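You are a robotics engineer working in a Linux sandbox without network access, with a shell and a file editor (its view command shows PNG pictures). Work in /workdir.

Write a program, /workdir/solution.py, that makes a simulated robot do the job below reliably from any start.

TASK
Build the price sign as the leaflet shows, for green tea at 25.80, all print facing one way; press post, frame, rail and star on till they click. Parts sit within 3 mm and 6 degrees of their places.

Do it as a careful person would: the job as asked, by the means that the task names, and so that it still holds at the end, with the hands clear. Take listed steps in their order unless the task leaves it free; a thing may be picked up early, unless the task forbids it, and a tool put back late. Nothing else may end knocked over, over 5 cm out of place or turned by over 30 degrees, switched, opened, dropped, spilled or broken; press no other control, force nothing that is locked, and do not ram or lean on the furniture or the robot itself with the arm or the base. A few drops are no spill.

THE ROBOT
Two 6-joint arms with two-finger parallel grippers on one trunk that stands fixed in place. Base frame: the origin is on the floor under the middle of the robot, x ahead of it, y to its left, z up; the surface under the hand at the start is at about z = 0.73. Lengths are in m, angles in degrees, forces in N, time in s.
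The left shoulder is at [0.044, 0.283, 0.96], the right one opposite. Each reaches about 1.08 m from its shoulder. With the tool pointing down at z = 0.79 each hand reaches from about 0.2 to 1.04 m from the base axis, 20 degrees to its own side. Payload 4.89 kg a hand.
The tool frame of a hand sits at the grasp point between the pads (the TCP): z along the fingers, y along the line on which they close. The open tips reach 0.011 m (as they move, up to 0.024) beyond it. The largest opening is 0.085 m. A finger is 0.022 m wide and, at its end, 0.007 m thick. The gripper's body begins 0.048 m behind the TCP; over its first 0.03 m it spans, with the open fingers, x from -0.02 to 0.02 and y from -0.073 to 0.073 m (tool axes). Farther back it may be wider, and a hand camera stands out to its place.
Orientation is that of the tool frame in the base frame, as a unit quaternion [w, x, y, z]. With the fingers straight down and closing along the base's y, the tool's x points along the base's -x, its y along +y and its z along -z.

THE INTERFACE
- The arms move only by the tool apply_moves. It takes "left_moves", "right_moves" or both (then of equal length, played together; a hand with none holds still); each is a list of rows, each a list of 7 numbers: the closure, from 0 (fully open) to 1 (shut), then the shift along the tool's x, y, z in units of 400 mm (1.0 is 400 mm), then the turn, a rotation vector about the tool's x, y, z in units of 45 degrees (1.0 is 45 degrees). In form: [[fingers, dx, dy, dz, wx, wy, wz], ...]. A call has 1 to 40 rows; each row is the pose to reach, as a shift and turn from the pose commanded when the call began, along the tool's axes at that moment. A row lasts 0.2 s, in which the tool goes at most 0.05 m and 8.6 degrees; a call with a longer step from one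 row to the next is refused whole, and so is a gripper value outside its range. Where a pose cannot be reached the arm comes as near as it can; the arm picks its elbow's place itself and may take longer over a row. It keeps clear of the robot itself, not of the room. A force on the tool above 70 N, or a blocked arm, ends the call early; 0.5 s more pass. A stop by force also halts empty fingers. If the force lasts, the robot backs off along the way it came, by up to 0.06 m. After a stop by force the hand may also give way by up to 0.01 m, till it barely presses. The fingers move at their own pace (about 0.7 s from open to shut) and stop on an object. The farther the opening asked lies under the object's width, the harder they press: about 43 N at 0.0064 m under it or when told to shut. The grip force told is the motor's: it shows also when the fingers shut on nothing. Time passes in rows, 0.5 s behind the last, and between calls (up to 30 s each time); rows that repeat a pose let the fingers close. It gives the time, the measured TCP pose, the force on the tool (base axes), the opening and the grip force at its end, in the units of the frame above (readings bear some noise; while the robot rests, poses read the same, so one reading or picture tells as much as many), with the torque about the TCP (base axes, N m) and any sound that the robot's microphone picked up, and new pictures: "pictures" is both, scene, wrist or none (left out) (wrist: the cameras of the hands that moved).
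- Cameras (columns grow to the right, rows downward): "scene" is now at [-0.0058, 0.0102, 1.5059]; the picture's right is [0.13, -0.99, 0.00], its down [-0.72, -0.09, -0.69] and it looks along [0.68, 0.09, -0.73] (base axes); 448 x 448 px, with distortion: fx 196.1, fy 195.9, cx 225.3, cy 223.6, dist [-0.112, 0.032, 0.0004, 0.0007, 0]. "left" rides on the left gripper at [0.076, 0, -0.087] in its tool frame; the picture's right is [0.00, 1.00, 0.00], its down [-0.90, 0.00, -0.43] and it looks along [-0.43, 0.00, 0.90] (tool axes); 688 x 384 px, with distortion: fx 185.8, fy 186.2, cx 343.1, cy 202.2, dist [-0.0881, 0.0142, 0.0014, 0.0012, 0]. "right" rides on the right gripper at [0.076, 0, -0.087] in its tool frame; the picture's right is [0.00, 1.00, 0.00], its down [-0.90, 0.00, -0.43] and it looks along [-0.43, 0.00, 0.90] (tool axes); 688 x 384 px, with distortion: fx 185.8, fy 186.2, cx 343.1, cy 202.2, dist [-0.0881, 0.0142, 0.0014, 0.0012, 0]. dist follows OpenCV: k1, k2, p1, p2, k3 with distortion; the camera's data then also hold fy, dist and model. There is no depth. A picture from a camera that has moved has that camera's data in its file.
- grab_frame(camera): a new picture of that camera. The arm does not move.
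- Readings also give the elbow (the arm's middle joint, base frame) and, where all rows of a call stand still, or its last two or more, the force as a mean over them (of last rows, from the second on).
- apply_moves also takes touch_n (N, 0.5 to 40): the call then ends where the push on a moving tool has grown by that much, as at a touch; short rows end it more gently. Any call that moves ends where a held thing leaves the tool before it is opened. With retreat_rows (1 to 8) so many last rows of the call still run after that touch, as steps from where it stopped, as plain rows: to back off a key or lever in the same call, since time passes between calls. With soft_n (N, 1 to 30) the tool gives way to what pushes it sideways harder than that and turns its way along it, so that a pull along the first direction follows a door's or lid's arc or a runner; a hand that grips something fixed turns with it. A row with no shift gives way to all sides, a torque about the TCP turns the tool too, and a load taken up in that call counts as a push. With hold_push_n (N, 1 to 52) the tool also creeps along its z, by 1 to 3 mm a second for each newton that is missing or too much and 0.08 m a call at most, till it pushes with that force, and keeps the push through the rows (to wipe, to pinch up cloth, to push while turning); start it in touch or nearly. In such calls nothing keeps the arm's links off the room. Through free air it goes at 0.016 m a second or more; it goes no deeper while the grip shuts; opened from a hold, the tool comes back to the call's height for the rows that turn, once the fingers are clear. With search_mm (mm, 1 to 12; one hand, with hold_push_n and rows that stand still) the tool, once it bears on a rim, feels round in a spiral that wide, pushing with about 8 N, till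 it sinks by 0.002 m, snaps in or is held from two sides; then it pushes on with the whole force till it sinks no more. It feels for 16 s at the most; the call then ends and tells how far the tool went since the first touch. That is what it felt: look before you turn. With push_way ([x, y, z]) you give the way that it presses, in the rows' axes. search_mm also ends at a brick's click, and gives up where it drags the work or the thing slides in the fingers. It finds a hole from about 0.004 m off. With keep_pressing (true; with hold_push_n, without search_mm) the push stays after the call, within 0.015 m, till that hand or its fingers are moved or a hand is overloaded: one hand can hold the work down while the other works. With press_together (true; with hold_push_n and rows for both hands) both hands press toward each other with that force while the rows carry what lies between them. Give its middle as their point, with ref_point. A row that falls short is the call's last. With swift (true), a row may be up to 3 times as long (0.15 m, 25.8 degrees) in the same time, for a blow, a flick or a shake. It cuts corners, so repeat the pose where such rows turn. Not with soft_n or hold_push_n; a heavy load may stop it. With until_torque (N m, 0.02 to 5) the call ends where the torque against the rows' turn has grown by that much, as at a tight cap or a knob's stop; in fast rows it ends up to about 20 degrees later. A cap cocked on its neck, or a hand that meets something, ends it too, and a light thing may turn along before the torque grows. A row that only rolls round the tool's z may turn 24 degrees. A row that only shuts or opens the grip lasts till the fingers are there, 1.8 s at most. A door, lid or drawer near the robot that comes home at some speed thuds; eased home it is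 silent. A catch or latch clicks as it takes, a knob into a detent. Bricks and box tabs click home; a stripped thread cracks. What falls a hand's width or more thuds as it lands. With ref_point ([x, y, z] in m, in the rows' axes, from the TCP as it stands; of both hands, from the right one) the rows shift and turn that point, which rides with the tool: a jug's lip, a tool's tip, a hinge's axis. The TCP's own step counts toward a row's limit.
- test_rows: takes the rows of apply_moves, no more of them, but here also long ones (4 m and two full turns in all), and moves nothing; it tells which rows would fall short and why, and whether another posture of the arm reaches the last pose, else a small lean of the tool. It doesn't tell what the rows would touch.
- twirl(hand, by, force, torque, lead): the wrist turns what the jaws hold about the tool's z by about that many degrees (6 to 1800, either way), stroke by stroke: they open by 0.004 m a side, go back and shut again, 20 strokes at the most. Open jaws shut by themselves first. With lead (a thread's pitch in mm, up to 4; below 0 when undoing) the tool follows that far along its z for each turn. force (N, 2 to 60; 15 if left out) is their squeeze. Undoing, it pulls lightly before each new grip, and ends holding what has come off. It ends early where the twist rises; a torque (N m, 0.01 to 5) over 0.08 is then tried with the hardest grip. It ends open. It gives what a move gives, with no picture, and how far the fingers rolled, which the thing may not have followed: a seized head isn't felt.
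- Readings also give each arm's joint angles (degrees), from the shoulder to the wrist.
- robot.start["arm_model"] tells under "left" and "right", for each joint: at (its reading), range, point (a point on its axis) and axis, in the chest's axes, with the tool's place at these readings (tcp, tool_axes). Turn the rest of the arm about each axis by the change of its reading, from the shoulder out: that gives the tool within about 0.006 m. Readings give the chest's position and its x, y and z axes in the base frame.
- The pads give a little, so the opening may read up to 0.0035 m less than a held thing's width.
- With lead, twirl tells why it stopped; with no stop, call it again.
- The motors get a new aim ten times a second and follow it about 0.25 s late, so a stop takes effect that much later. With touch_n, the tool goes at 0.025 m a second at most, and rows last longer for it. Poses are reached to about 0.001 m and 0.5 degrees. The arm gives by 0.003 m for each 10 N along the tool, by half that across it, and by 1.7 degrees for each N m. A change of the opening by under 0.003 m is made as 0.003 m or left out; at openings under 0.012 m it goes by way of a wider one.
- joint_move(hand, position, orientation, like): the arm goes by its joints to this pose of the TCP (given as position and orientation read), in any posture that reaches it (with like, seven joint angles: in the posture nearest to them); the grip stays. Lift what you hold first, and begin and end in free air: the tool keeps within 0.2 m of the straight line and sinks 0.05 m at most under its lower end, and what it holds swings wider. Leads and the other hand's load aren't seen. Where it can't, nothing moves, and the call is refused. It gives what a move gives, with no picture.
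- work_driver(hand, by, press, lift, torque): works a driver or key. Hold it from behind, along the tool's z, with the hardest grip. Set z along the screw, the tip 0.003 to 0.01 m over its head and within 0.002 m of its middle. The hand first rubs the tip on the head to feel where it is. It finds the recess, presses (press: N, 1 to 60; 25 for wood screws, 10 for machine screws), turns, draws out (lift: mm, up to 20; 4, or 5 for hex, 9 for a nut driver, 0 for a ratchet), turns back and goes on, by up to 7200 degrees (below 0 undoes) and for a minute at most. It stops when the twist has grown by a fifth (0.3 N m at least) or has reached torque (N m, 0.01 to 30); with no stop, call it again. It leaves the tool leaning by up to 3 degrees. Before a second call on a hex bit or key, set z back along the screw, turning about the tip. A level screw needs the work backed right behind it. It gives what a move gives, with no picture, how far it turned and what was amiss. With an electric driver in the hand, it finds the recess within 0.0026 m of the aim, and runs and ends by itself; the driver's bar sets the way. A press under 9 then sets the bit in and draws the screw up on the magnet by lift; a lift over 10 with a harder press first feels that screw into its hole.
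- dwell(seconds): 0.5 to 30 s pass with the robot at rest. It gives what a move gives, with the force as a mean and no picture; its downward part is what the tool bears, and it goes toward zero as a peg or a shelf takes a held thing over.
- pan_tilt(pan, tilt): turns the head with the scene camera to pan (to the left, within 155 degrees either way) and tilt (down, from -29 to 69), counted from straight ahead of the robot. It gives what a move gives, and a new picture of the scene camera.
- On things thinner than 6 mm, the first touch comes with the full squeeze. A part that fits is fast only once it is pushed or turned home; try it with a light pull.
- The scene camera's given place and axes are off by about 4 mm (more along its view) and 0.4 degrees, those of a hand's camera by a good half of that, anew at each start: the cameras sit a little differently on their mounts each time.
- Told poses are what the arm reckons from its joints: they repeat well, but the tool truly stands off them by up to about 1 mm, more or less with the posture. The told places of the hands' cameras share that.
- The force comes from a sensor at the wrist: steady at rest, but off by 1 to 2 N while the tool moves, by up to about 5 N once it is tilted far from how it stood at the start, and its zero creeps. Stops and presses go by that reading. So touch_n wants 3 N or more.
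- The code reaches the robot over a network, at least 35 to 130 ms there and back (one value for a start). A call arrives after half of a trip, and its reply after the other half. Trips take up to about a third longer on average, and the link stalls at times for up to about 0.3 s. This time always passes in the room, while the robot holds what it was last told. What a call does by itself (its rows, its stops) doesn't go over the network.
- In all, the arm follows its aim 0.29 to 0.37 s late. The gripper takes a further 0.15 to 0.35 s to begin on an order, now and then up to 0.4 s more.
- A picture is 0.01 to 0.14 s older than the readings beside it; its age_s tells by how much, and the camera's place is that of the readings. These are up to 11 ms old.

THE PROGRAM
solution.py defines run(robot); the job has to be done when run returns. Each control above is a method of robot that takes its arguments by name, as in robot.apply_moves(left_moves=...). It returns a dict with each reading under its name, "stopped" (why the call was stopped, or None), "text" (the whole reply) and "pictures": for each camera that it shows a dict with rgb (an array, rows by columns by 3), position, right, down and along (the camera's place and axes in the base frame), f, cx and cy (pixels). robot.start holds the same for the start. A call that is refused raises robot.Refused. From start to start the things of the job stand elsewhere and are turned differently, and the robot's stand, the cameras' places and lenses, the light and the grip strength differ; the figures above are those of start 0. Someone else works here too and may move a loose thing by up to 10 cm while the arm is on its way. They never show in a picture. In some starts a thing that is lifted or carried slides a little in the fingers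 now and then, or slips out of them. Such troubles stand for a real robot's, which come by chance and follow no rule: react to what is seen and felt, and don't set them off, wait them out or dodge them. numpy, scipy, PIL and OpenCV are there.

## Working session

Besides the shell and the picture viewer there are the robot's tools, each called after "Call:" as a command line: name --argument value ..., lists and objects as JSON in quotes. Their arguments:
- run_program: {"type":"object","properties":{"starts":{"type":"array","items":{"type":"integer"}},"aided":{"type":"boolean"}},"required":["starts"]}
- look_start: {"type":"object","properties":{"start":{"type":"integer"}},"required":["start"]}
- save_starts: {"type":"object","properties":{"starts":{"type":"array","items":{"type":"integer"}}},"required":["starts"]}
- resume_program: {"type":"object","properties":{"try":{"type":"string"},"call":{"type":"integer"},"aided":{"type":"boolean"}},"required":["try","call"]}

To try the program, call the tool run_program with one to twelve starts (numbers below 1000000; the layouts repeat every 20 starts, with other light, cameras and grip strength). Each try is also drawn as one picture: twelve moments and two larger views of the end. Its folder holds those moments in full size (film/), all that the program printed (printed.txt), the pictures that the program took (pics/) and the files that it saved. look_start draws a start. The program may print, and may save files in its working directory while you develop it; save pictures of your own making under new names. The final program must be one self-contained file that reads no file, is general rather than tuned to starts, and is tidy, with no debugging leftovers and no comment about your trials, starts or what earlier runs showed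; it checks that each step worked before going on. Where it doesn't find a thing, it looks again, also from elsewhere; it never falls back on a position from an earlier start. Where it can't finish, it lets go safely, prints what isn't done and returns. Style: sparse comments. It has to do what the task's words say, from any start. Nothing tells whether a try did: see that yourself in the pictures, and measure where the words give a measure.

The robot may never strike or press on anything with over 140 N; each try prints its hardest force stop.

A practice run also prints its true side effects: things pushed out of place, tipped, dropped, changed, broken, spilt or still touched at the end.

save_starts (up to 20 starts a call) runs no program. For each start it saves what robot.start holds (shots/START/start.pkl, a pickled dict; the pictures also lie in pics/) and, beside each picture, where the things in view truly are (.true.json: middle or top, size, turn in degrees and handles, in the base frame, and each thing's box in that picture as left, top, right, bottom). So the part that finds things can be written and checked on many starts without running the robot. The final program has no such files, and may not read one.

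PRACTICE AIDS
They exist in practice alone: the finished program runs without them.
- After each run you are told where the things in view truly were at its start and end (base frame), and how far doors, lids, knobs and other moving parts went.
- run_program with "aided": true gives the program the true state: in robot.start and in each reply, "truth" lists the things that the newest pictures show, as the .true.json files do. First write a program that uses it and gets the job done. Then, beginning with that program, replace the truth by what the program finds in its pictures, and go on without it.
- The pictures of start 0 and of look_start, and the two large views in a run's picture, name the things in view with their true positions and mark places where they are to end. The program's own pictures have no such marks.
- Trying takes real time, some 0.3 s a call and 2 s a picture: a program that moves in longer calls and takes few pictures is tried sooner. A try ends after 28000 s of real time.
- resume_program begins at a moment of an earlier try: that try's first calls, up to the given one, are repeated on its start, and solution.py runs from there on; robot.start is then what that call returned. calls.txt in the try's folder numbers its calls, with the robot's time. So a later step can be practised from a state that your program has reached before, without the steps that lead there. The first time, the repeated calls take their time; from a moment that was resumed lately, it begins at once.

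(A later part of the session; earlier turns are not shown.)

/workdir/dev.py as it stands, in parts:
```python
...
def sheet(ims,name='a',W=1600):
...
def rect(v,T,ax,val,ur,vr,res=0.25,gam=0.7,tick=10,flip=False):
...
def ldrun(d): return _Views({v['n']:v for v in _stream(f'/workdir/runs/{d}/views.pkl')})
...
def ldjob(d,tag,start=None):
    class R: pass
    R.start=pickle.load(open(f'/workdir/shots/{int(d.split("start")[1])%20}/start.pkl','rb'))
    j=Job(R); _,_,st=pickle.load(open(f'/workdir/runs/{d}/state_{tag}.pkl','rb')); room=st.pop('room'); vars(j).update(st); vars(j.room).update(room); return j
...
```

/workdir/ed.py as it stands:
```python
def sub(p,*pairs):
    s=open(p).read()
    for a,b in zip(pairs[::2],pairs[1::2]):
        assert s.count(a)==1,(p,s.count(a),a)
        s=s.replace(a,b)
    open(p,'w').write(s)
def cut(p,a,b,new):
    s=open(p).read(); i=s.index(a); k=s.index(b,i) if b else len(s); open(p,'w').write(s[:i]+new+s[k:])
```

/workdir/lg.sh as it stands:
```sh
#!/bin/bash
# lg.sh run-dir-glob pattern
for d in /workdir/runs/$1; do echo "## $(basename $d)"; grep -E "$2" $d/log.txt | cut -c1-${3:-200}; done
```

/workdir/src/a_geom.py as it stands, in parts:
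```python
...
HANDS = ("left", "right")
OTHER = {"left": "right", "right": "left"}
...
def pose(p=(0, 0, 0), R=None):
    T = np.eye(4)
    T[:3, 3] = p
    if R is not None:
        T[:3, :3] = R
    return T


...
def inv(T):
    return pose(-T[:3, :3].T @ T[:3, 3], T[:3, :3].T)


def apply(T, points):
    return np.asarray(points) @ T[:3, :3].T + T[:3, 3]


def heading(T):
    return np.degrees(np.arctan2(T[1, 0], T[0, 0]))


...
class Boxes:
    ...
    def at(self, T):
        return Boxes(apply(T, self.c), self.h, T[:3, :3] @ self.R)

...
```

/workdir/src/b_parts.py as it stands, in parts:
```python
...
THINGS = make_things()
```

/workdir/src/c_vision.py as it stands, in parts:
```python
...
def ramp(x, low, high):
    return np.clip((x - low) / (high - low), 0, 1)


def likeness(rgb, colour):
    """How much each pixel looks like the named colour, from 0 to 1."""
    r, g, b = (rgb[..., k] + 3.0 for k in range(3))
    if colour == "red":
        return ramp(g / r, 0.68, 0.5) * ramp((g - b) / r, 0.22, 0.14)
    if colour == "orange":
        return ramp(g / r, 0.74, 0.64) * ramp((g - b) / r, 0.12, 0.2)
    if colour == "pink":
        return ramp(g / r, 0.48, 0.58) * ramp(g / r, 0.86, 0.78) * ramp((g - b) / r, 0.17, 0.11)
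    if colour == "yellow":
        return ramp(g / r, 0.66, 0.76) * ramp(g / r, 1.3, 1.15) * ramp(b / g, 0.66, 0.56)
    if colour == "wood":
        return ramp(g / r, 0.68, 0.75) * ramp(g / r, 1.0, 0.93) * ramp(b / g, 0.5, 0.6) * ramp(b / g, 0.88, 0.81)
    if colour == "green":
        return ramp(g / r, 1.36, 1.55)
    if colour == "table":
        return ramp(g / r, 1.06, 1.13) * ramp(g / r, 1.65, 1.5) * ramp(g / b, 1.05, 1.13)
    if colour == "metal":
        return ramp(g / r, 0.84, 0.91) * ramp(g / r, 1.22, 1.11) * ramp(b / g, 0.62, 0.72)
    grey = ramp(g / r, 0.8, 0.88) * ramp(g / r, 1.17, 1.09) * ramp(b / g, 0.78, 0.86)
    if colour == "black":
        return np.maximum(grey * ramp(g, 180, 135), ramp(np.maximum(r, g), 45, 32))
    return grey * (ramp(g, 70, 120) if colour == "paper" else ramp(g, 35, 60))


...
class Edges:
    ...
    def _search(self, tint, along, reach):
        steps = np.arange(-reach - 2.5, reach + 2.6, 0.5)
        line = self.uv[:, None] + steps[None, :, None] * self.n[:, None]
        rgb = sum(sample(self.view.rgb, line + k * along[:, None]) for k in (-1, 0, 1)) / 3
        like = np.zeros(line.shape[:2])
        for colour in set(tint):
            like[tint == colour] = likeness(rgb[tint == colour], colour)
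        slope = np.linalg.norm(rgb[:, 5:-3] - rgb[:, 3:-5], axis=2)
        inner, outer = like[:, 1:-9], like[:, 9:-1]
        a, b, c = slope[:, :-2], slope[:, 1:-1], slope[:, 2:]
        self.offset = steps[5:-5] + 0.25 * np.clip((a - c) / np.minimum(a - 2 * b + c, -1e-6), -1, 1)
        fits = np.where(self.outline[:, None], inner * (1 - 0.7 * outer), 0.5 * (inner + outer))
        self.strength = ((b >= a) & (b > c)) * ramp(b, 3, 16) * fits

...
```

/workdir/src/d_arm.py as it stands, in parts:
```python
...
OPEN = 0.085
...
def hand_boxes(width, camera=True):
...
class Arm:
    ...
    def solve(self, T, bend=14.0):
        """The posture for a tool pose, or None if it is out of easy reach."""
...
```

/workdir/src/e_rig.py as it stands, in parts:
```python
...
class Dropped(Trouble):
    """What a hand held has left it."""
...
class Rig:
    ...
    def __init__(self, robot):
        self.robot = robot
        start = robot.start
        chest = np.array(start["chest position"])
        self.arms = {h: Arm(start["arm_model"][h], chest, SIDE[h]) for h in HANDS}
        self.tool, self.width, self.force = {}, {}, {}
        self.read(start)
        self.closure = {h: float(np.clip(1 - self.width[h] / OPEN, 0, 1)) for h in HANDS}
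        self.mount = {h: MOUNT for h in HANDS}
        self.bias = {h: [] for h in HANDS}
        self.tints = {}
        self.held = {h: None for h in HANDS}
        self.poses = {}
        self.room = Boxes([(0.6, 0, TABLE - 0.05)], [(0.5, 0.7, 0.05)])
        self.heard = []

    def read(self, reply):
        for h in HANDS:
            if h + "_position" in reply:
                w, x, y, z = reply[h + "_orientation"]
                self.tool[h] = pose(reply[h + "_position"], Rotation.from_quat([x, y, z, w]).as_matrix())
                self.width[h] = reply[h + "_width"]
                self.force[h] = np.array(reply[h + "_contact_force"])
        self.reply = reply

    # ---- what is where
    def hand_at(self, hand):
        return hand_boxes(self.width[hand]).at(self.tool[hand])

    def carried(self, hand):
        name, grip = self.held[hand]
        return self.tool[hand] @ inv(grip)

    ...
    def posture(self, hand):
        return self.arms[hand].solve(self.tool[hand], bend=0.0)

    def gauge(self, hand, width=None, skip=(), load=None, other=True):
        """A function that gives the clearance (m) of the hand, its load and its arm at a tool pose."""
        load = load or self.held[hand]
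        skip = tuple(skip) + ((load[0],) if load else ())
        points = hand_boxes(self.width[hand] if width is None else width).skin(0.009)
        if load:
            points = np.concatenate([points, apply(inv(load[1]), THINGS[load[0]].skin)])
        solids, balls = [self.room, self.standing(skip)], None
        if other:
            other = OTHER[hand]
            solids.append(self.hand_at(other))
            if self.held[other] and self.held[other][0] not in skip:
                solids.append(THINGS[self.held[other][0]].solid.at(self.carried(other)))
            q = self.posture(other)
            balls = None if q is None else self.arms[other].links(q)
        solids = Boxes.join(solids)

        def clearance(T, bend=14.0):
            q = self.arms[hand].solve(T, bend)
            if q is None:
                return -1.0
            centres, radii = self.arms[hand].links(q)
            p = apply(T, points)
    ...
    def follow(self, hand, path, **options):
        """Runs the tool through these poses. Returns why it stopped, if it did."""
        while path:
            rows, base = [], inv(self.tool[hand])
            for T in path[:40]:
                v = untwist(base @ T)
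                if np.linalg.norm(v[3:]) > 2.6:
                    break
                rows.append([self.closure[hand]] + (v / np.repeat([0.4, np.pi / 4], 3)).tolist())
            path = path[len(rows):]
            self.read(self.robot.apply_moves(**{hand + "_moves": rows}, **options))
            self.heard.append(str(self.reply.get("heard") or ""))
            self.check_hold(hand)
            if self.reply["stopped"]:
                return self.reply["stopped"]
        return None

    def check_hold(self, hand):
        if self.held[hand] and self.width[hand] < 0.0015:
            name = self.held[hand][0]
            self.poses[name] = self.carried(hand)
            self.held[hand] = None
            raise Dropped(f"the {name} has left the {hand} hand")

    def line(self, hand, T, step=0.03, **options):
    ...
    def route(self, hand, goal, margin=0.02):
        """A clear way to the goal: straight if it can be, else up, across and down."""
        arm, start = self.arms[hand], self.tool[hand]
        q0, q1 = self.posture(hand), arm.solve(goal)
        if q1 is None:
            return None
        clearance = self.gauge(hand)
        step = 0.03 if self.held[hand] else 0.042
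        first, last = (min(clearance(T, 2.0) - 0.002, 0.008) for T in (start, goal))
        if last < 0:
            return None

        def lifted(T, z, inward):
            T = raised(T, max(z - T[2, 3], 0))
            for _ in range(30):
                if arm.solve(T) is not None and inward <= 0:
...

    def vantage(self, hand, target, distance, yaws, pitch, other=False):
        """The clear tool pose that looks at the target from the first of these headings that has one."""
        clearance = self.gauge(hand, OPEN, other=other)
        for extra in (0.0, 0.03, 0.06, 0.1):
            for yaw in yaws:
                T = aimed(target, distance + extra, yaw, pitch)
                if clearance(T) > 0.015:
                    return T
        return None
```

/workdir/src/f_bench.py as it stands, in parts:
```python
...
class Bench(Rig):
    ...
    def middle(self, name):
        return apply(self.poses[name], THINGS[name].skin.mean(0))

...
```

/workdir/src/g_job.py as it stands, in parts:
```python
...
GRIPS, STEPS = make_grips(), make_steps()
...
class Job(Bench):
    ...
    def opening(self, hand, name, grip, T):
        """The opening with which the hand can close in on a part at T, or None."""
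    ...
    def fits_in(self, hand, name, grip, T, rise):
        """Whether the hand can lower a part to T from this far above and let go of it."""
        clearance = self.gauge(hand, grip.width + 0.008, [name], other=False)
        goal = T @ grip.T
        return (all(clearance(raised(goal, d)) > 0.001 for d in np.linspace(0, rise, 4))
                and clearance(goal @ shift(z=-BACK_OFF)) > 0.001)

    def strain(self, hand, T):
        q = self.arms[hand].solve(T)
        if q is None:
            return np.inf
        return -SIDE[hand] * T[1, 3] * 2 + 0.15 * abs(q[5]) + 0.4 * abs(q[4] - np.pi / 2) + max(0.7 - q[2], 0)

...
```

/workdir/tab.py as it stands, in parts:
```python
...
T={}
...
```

View /workdir/v/a.png

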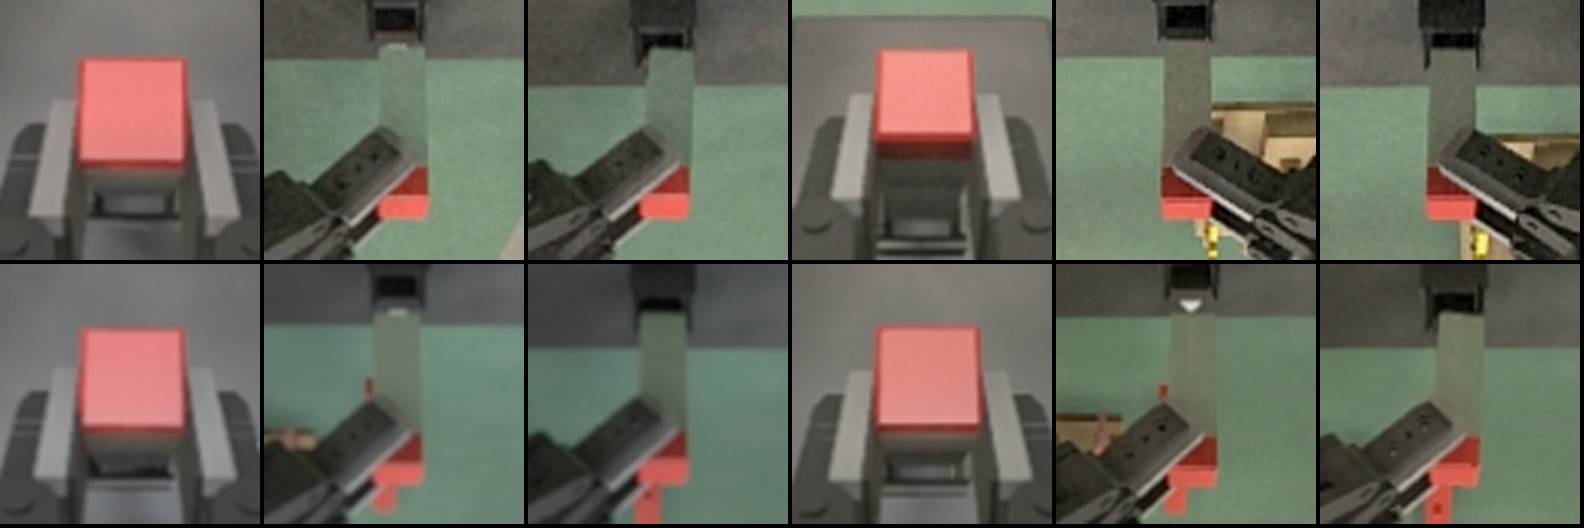

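```bash
cd /workdir && cat > t2.py <<'E'
exec(open('dev.py').read())
j=ldjob('012_start1','rail'); st=STEPS[-2]; T=j.poses['rail']; print(T, j.area)
for n in j.poses: print(n, np.round(j.middle(n),3), round(heading(j.poses[n])), end='; ')
targets=[j.poses['frame']@p for p in st.places]
for h in HANDS:
  for g in GRIPS['rail'][:4]:
    print(h,g.cost,[ (round(j.strain(h,P@g.T),2), j.fits_in(h,'rail',g,P,0.032)) for P in targets], round(j.strain(h,T@g.T),2), j.opening(h,'rail',g,T), j.gauge(h,g.width,['rail'],other=False)(T@g.T))
E
python3 t2.py; python3 tab.py 2>/dev/null | head -30; cat tab.py
```

```text
[[-0.1073  0.9941 -0.017   0.464 ]
 [-0.9941 -0.1076 -0.0163  0.3404]
 [-0.018   0.0152  0.9997  0.7282]
 [ 0.      0.      0.      1.    ]] [[ 0.185  0.98 ]
 [-0.54   0.675]]
leaflet [ 0.864 -0.011  0.856] -95; frame [0.45  0.066 0.851] -180; card rack [0.541 0.355 0.749] -90; rail [0.464 0.34  0.737] -96; foot [0.45  0.065 0.739] -180; card [0.45  0.052 0.919] -180; star [ 0.704 -0.181  0.774] -88; star rack [ 0.705 -0.144  0.735] -87; post [0.45  0.065 0.784] -180; frame rest [0.697 0.356 0.734] -90; tile rack [ 0.506 -0.201  0.747] -88; 8 [0.439 0.081 0.857] -180; 3 [ 0.471 -0.148  0.769] -88; 2 [0.545 0.082 0.857] -180; 6 [ 0.476 -0.31   0.769] -88; 0 [0.396 0.081 0.857] -180; 9 [ 0.529 -0.229  0.791] -88; 5 [0.502 0.082 0.857] -180; . [0.47  0.082 0.857] -180; yuan [0.354 0.081 0.857] -180; left 0.0 [(np.float64(0.29), np.True_), (np.float64(-0.03), np.True_)] -0.4 None 0.0016652856061546983
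left 0.0 [(np.float64(-0.03), np.True_), (np.float64(0.29), np.True_)] -0.47 None 0.0016652856061546983
left 0.6 [(np.float64(0.33), np.True_), (np.float64(0.0), np.True_)] -0.33 None 0.0016696111737643515
left 0.6 [(np.float64(0.02), np.True_), (np.float64(0.34), np.True_)] -0.36 None 0.0016696111737643515
right 0.0 [(np.float64(0.48), np.True_), (np.float64(0.2), np.True_)] 1.07 None 0.0016652856061546983
right 0.0 [(np.float64(0.2), np.True_), (np.float64(0.48), np.True_)] 0.76 None 0.0016652856061546983
right 0.6 [(np.float64(0.52), np.True_), (np.float64(0.24), np.True_)] 1.1 None 0.0016696111737643515
right 0.6 [(np.float64(0.26), np.True_), (np.float64(0.53), np.True_)] 0.8 None 0.0016696111737643515
card rack {(0.2, 0.08, 0.024)} {'size', 'name', 'centre', 'box', 'foot_top_z', 'yaw', 'tilt'}
    4 [0.659, 0.359, 0.742] -86.0 0 [0.73, 0.754]
    5 [0.706, 0.278, 0.742] -95.0 0 [0.73, 0.754]
    8 [0.55, 0.379, 0.742] -92.0 0 [0.73, 0.754]
figure eight tile {(0.038, 0.006, 0.06)} {'size', 'name', 'centre', 'box', 'foot_top_z', 'yaw', 'tilt'}
figure five tile {(0.038, 0.006, 0.06)} {'size', 'name', 'centre', 'box', 'foot_top_z', 'yaw', 'tilt'}
figure nine tile {(0.038, 0.006, 0.06)} {'size', 'name', 'centre', 'box', 'foot_top_z', 'yaw', 'tilt'}
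figure six tile {(0.038, 0.006, 0.06)} {'size', 'name', 'centre', 'box', 'foot_top_z', 'yaw', 'tilt'}
figure three tile {(0.038, 0.006, 0.06)} {'size', 'name', 'centre', 'box', 'foot_top_z', 'yaw', 'tilt'}
figure two tile {(0.038, 0.006, 0.06)} {'size', 'name', 'centre', 'box', 'foot_top_z', 'yaw', 'tilt'}
figure zero tile {(0.038, 0.006, 0.06)} {'size', 'name', 'centre', 'box', 'foot_top_z', 'yaw', 'tilt'}
frame rest {(0.22, 0.09, 0.034)} {'size', 'name', 'centre', 'box', 'foot_top_z', 'yaw', 'tilt'}
    0 [0.789, 0.28, 0.747] -105.0 0 [0.73, 0.764]
    12 [0.695, 0.255, 0.747] -90.0 0 [0.73, 0.764]
green tea card {(0.24, 0.004, 0.056)} {'size', 'name', 'centre', 'box', 'foot_top_z', 'yaw', 'tilt'}
    0 [0.678, 0.402, 0.766] -88.0 0 [0.738, 0.794]
    1 [0.579, 0.355, 0.766] -90.0 0 [0.738, 0.794]
    2 [0.68, 0.277, 0.766] -86.0 0 [0.738, 0.794]
    3 [0.714, 0.398, 0.766] -82.0 0 [0.738, 0.794]
    4 [0.684, 0.361, 0.766] -86.0 0 [0.738, 0.794]
    5 [0.731, 0.276, 0.766] -95.0 0 [0.738, 0.794]
    6 [0.645, 0.389, 0.766] -86.0 0 [0.738, 0.794]
    7 [0.675, 0.331, 0.766] -87.0 0 [0.738, 0.794]
    8 [0.575, 0.378, 0.766] -92.0 0 [0.738, 0.794]
    9 [0.59, 0.329, 0.766] -92.0 0 [0.738, 0.794]
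    10 [0.641, 0.342, 0.766] -96.0 0 [0.738, 0.794]
    11 [0.632, 0.304, 0.766] -95.0 0 [0.738, 0.794]
    12 [0.582, 0.295, 0.766] -90.0 0 [0.738, 0.794]
    13 [0.743, 0.281, 0.766] -85.0 0 [0.738, 0.794]
    14 [0.678, 0.325, 0.766] -91.0 0 [0.738, 0.794]
import json,glob
T={}
for s in range(20):
    d={}
    for c in ['scene','left','right']:
        for t in json.load(open(f'shots/{s}/pics/000_{c}.true.json'))['things']:
            d[t['name']]=t
    T[s]=d
names=sorted({n for d in T.values() for n in d})
if __name__=='__main__':
  for n in names:
    print(n, {tuple(d[n]['size']) for d in T.values() if n in d}, {k for d in T.values() if n in d for k in d[n]})
    if 'tile' in n and 'rack' not in n: continue
    for s in range(20):
        t=T[s].get(n)
        if t: print('   ',s,t['centre'],t['yaw'],t['tilt'],t['foot_top_z'])
```

```bash
cd /workdir && cat > t2.py <<'E'
from ed import *
sub('src/c_vision.py',
'''        for colour in set(tint):
            like[tint == colour] = likeness(rgb[tint == colour], colour)
''','''        for colour in set(tint):
            like[tint == colour] = likeness(rgb[tint == colour], "mirror" if colour == "metal" else colour)
''',
'''        fits = np.where(self.outline[:, None], inner * (1 - 0.7 * outer), 0.5 * (inner + outer))
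''','''        unlike = 1 - np.where(tint == "metal", 0.15, 0.7)[:, None] * outer
        fits = np.where(self.outline[:, None], inner * unlike, 0.5 * (inner + outer))
''',
'''    grey = ramp(g / r, 0.8, 0.88)''','''    if colour == "mirror":
        return ramp(g / r, 0.8, 0.9)
    grey = ramp(g / r, 0.8, 0.88)''')
sub('src/e_rig.py',
'''    def gauge(self, hand, width=None, skip=(), load=None, other=True):
        """A function that gives the clearance (m) of the hand, its load and its arm at a tool pose."""
        load = load or self.held[hand]
''','''    def gauge(self, hand, width=None, skip=(), beside=None):
        """A function that gives the clearance (m) of the hand, its load and its arm at a tool pose.
        The other hand counts only if its pose is given as beside."""
        load = self.held[hand]
''',
'''        if other:
            other = OTHER[hand]
            solids.append(self.hand_at(other))
            if self.held[other] and self.held[other][0] not in skip:
                solids.append(THINGS[self.held[other][0]].solid.at(self.carried(other)))
            q = self.posture(other)
''','''        if beside is not None:
            other = OTHER[hand]
            solids.append(hand_boxes(self.width[other]).at(beside))
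            if self.held[other] and self.held[other][0] not in skip:
                solids.append(THINGS[self.held[other][0]].solid.at(beside @ inv(self.held[other][1])))
            q = self.arms[other].solve(beside, bend=0.0)
''',
'''        clearance = self.gauge(hand)
''','''        clearance = self.gauge(hand, beside=self.tool[OTHER[hand]])
''',
'pitch, other=False):','pitch, beside=None):','self.gauge(hand, OPEN, other=other)','self.gauge(hand, OPEN, beside=beside)',
'''            self.heard.append(str(self.reply.get("heard") or ""))
            self.check_hold(hand)
            if self.reply["stopped"]:
                return self.reply["stopped"]
        return None

    def check_hold(self, hand):
        if self.held[hand] and self.width[hand] < 0.0015:
            name = self.held[hand][0]
            self.poses[name] = self.carried(hand)
            self.held[hand] = None
            raise Dropped(f"the {name} has left the {hand} hand")
''','''            stopped = self.reply["stopped"]
            if stopped and self.held[hand] and not options:
                self.read(self.robot.dwell(seconds=1.0))
            self.check_hold()
            if stopped:
                return stopped
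        return None

    def check_hold(self):
        for hand, load in self.held.items():
            if load and self.width[hand] < 0.0015:
                self.poses[load[0]] = self.carried(hand)
                self.held[hand] = None
                raise Dropped(f"the {load[0]} has left the {hand} hand")
''',
'''        self.tool, self.width, self.force = {}, {}, {}
''','''        self.tool, self.width, self.force, self.heard = {}, {}, {}, []
''',
'''(0.5, 0.7, 0.05)])
        self.heard = []
''','''(0.5, 0.7, 0.05)])
''',
'''        self.reply = reply
''','''        self.heard.append(str(reply.get("heard") or ""))
        self.reply = reply
''')
E
python3 t2.py
python3 - <<'E'
import json,glob
zs=set()
for f in glob.glob('/workdir/shots/*/pics/000_scene.true.json'):
    for t in json.load(open(f))['things']:
        if t['name']=='sign foot': zs.add(tuple(t['foot_top_z']))
print(zs)
E
cat > t2.py <<'E'
exec(open('dev.py').read())
V=ldrun('012_start9'); ims=[]
for n in (84,85,98,99,100):
    v=V[n]; T=v.poses['frame']
    eye=apply(inv(T),v.T[:3,3]); print(n,v.hand,eye)
    if abs(eye[1])>0.1:
        im=rect(v,T,'xz',-10 if eye[1]<0 else 10,(-140,140),(-20,240),res=0.6,tick=0); ims.append(im if eye[1]<0 else im[:,::-1])
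sheet(ims)
E
python3 t2.py
```

```text
{(0.73, 0.763)}
84 left [0.077  0.0153 0.3017]
85 right [-0.0018  0.23    0.308 ]
98 right [0.0719 0.0139 0.3273]
99 left [ 0.0023 -0.2023  0.3315]
100 left [ 0.0024 -0.2033  0.3302]
```

View /workdir/v/a.png

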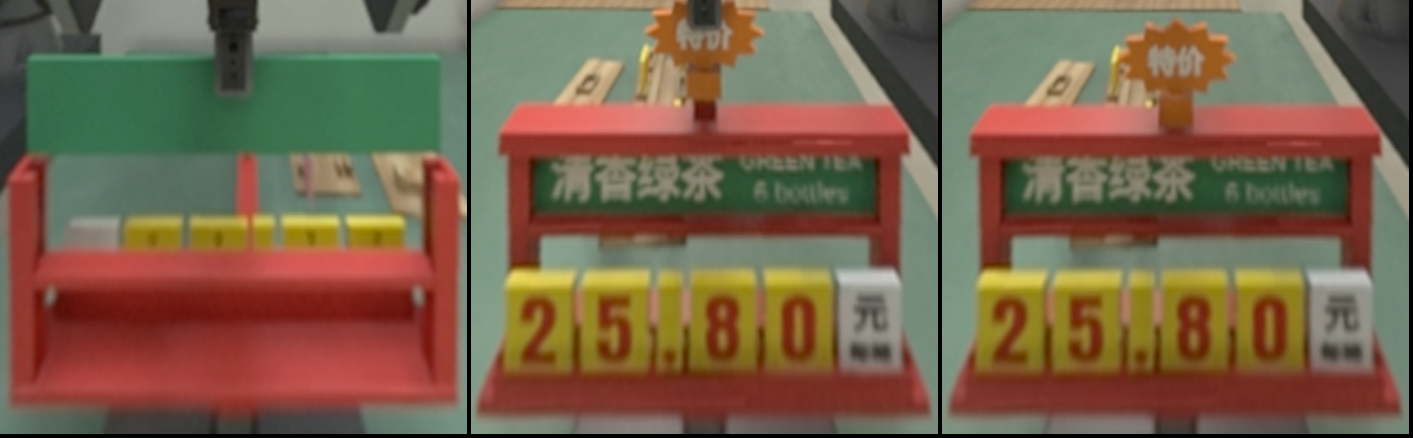

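```bash
cd /workdir && for r in 011_start8 012_start1 012_start9 012_start2; do echo $r; grep -A1 -E "took" runs/$r/log.txt | grep -E "fit .*\] \[.*\] \[" | sed -E 's/^\[[0-9]+\] +fit ([^@]+)@[^[]*\[[^]]*\] (\[[^]]*\]).*/\1 \2/' | tr '\n' ';'; echo; done; ./lg.sh 012_start1 'star' | tail -12; grep -n "" runs/012_start9/calls.txt | sed -n 333,342p | cut -c1-200
```

```text
011_start8
foot [-0.6  1.   0.4  0.2  0.6  0.1];post [ 1.  -0.8 -1.3 -0.2 -0.1  0.3];frame [ 0.9 -0.1 -2.1 -0.2 -0.7  0. ];frame [-0.3  0.5 -1.4  0.5  0.3  0.1];frame [ 1.  -0.1 -1.2 -0.2 -0.  -0.1];frame [ 0.9  0.2 -1.3  0.2  0.4  0.1];frame [ 1.2  0.3 -0.6  0.2  0.1  0.2];frame [ 1.3  0.1 -0.2  0.2 -0.4 -0. ];frame [ 1.   0.7 -1.7 -0.  -0.2  0.1];
012_start1
post [-0.6 -0.4 -0.  -0.1 -0.3 -0.3];frame [ 0.7 -0.2 -1.1  0.4  0.2 -0.1];. [ 0.9  0.1 -0.9  0.1  1.   0. ];2 [0.  0.2 0.  0.4 0.4 0.1];5 [ 0.6 -0.2 -0.6  0.2 -0.8 -0. ];8 [ 0.9  0.5 -0.4  0.2 -0.4  0. ];0 [ 0.4  0.2  0.4  0.4 -0.3 -0.1];yuan [ 0.6  0.4  0.9  0.2 -0.2  0. ];card [ 1.   0.1 -0.1 -0.2  0.4  0.2];star [ 0.3 -0.  -0.6  0.4 -0.3  0.2];
012_start9
post [-0.8  0.6  0.3  0.1 -0.2  0. ];frame [ 0.7 -0.6 -0.2  0.1  0.3  0.1];. [ 0.5  0.1 -0.8  0.1  0.1  0. ];2 [ 0.  -0.4 -0.2  0.3 -0.   0. ];5 [ 1.2  0.7  2.8  0.  -0.8  0.2];8 [ 1.  -0.1 -1.   0.4 -0.1 -0. ];0 [ 1.2  0.5  3.4  0.3 -0.1  0.3];yuan [ 0.7 -0.4 -0.1  0.1 -0.  -0.2];card [ 0.4  0.  -0.6 -0.1  0.2  0.1];rail [ 0.6  0.5 -0.   0.  -0.   0.2];star [ 1.   1.   9.2  0.1 -0.9  0.4];
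012_start2

[314] refit star True [ 705.3 -179.2  773.6] yaw -88.0 lean 0.1 truth [0.706, -0.179, 0.772] -88.0
[318] took star width 6.0 [ 0.  -0.7 -0.8]
[322]   fit star@92:0.76 frame@92:0.47 rail@92:0.95 star@93:0.84 frame@93:0.77 rail@93:nan [-1.   0.1 -0.4 -0.  -0.2  0.1] [ 0.3 -0.  -0.6  0.4 -0.3  0.2] [-0.7  0.5  0.6 -0.1 -0.1 -0. ]
[325]   fit star@94:0.72 frame@94:0.66 rail@94:0.95 star@95:0.88 frame@95:0.75 rail@95:nan [ 0.1  0.2 -0.4  0.  -0.1  0.1] [-0.2  0.   0.6  0.2 -0.2  0.1] [-0.6  0.4  0.5 -0.  -0.1 -0. ]
[325] hover star off goal [ 0.64 -0.04  0.15] force [-0.2 -0.9 -0.3] width 6.0 False
[329] touch star off goal [-0.06  0.06 -4.05] force [ 0.2 -1.4 -0.1] width 6.0 False
[330] pushed 15 star off goal [ 0.44 -0.04 -5.05] force [-1.5 -2.  15.4] width 6.0 False
[331] pushed 22 star off goal [ 0.24  0.66 -4.95] force [-1.4 -1.9 21.6] width 6.0 False
[332] pushed 32 star off goal [-0.06  0.76 -5.05] force [-1.6 -1.4 32.1] width 6.0 False
[333] pushed 42 star off goal [ 0.14  0.76 -5.15] force [-2.2 -2.7 42.7] width 6.0 False
[334] pushed 50 star off goal [ 0.34  0.86 -5.35] force [-2.7 -2.9 49.4] width 6.0 False
[339] TRUTH moved orange star [0.45, 0.054, 0.978] -179.0 -> [0.46, 0.164, 0.735] 175.0 94
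333:333 573.5 s apply_moves
334:334 576.0 s apply_moves
335:335 577.5 s apply_moves
336:336 579.1 s apply_moves
337:337 582.3 s apply_moves
338:338 587.6 s apply_moves
339:339 589.3 s apply_moves
340:340 592.9 s apply_moves
341:341 593.0 s grab_frame
342:342 593.0 s grab_frame
```

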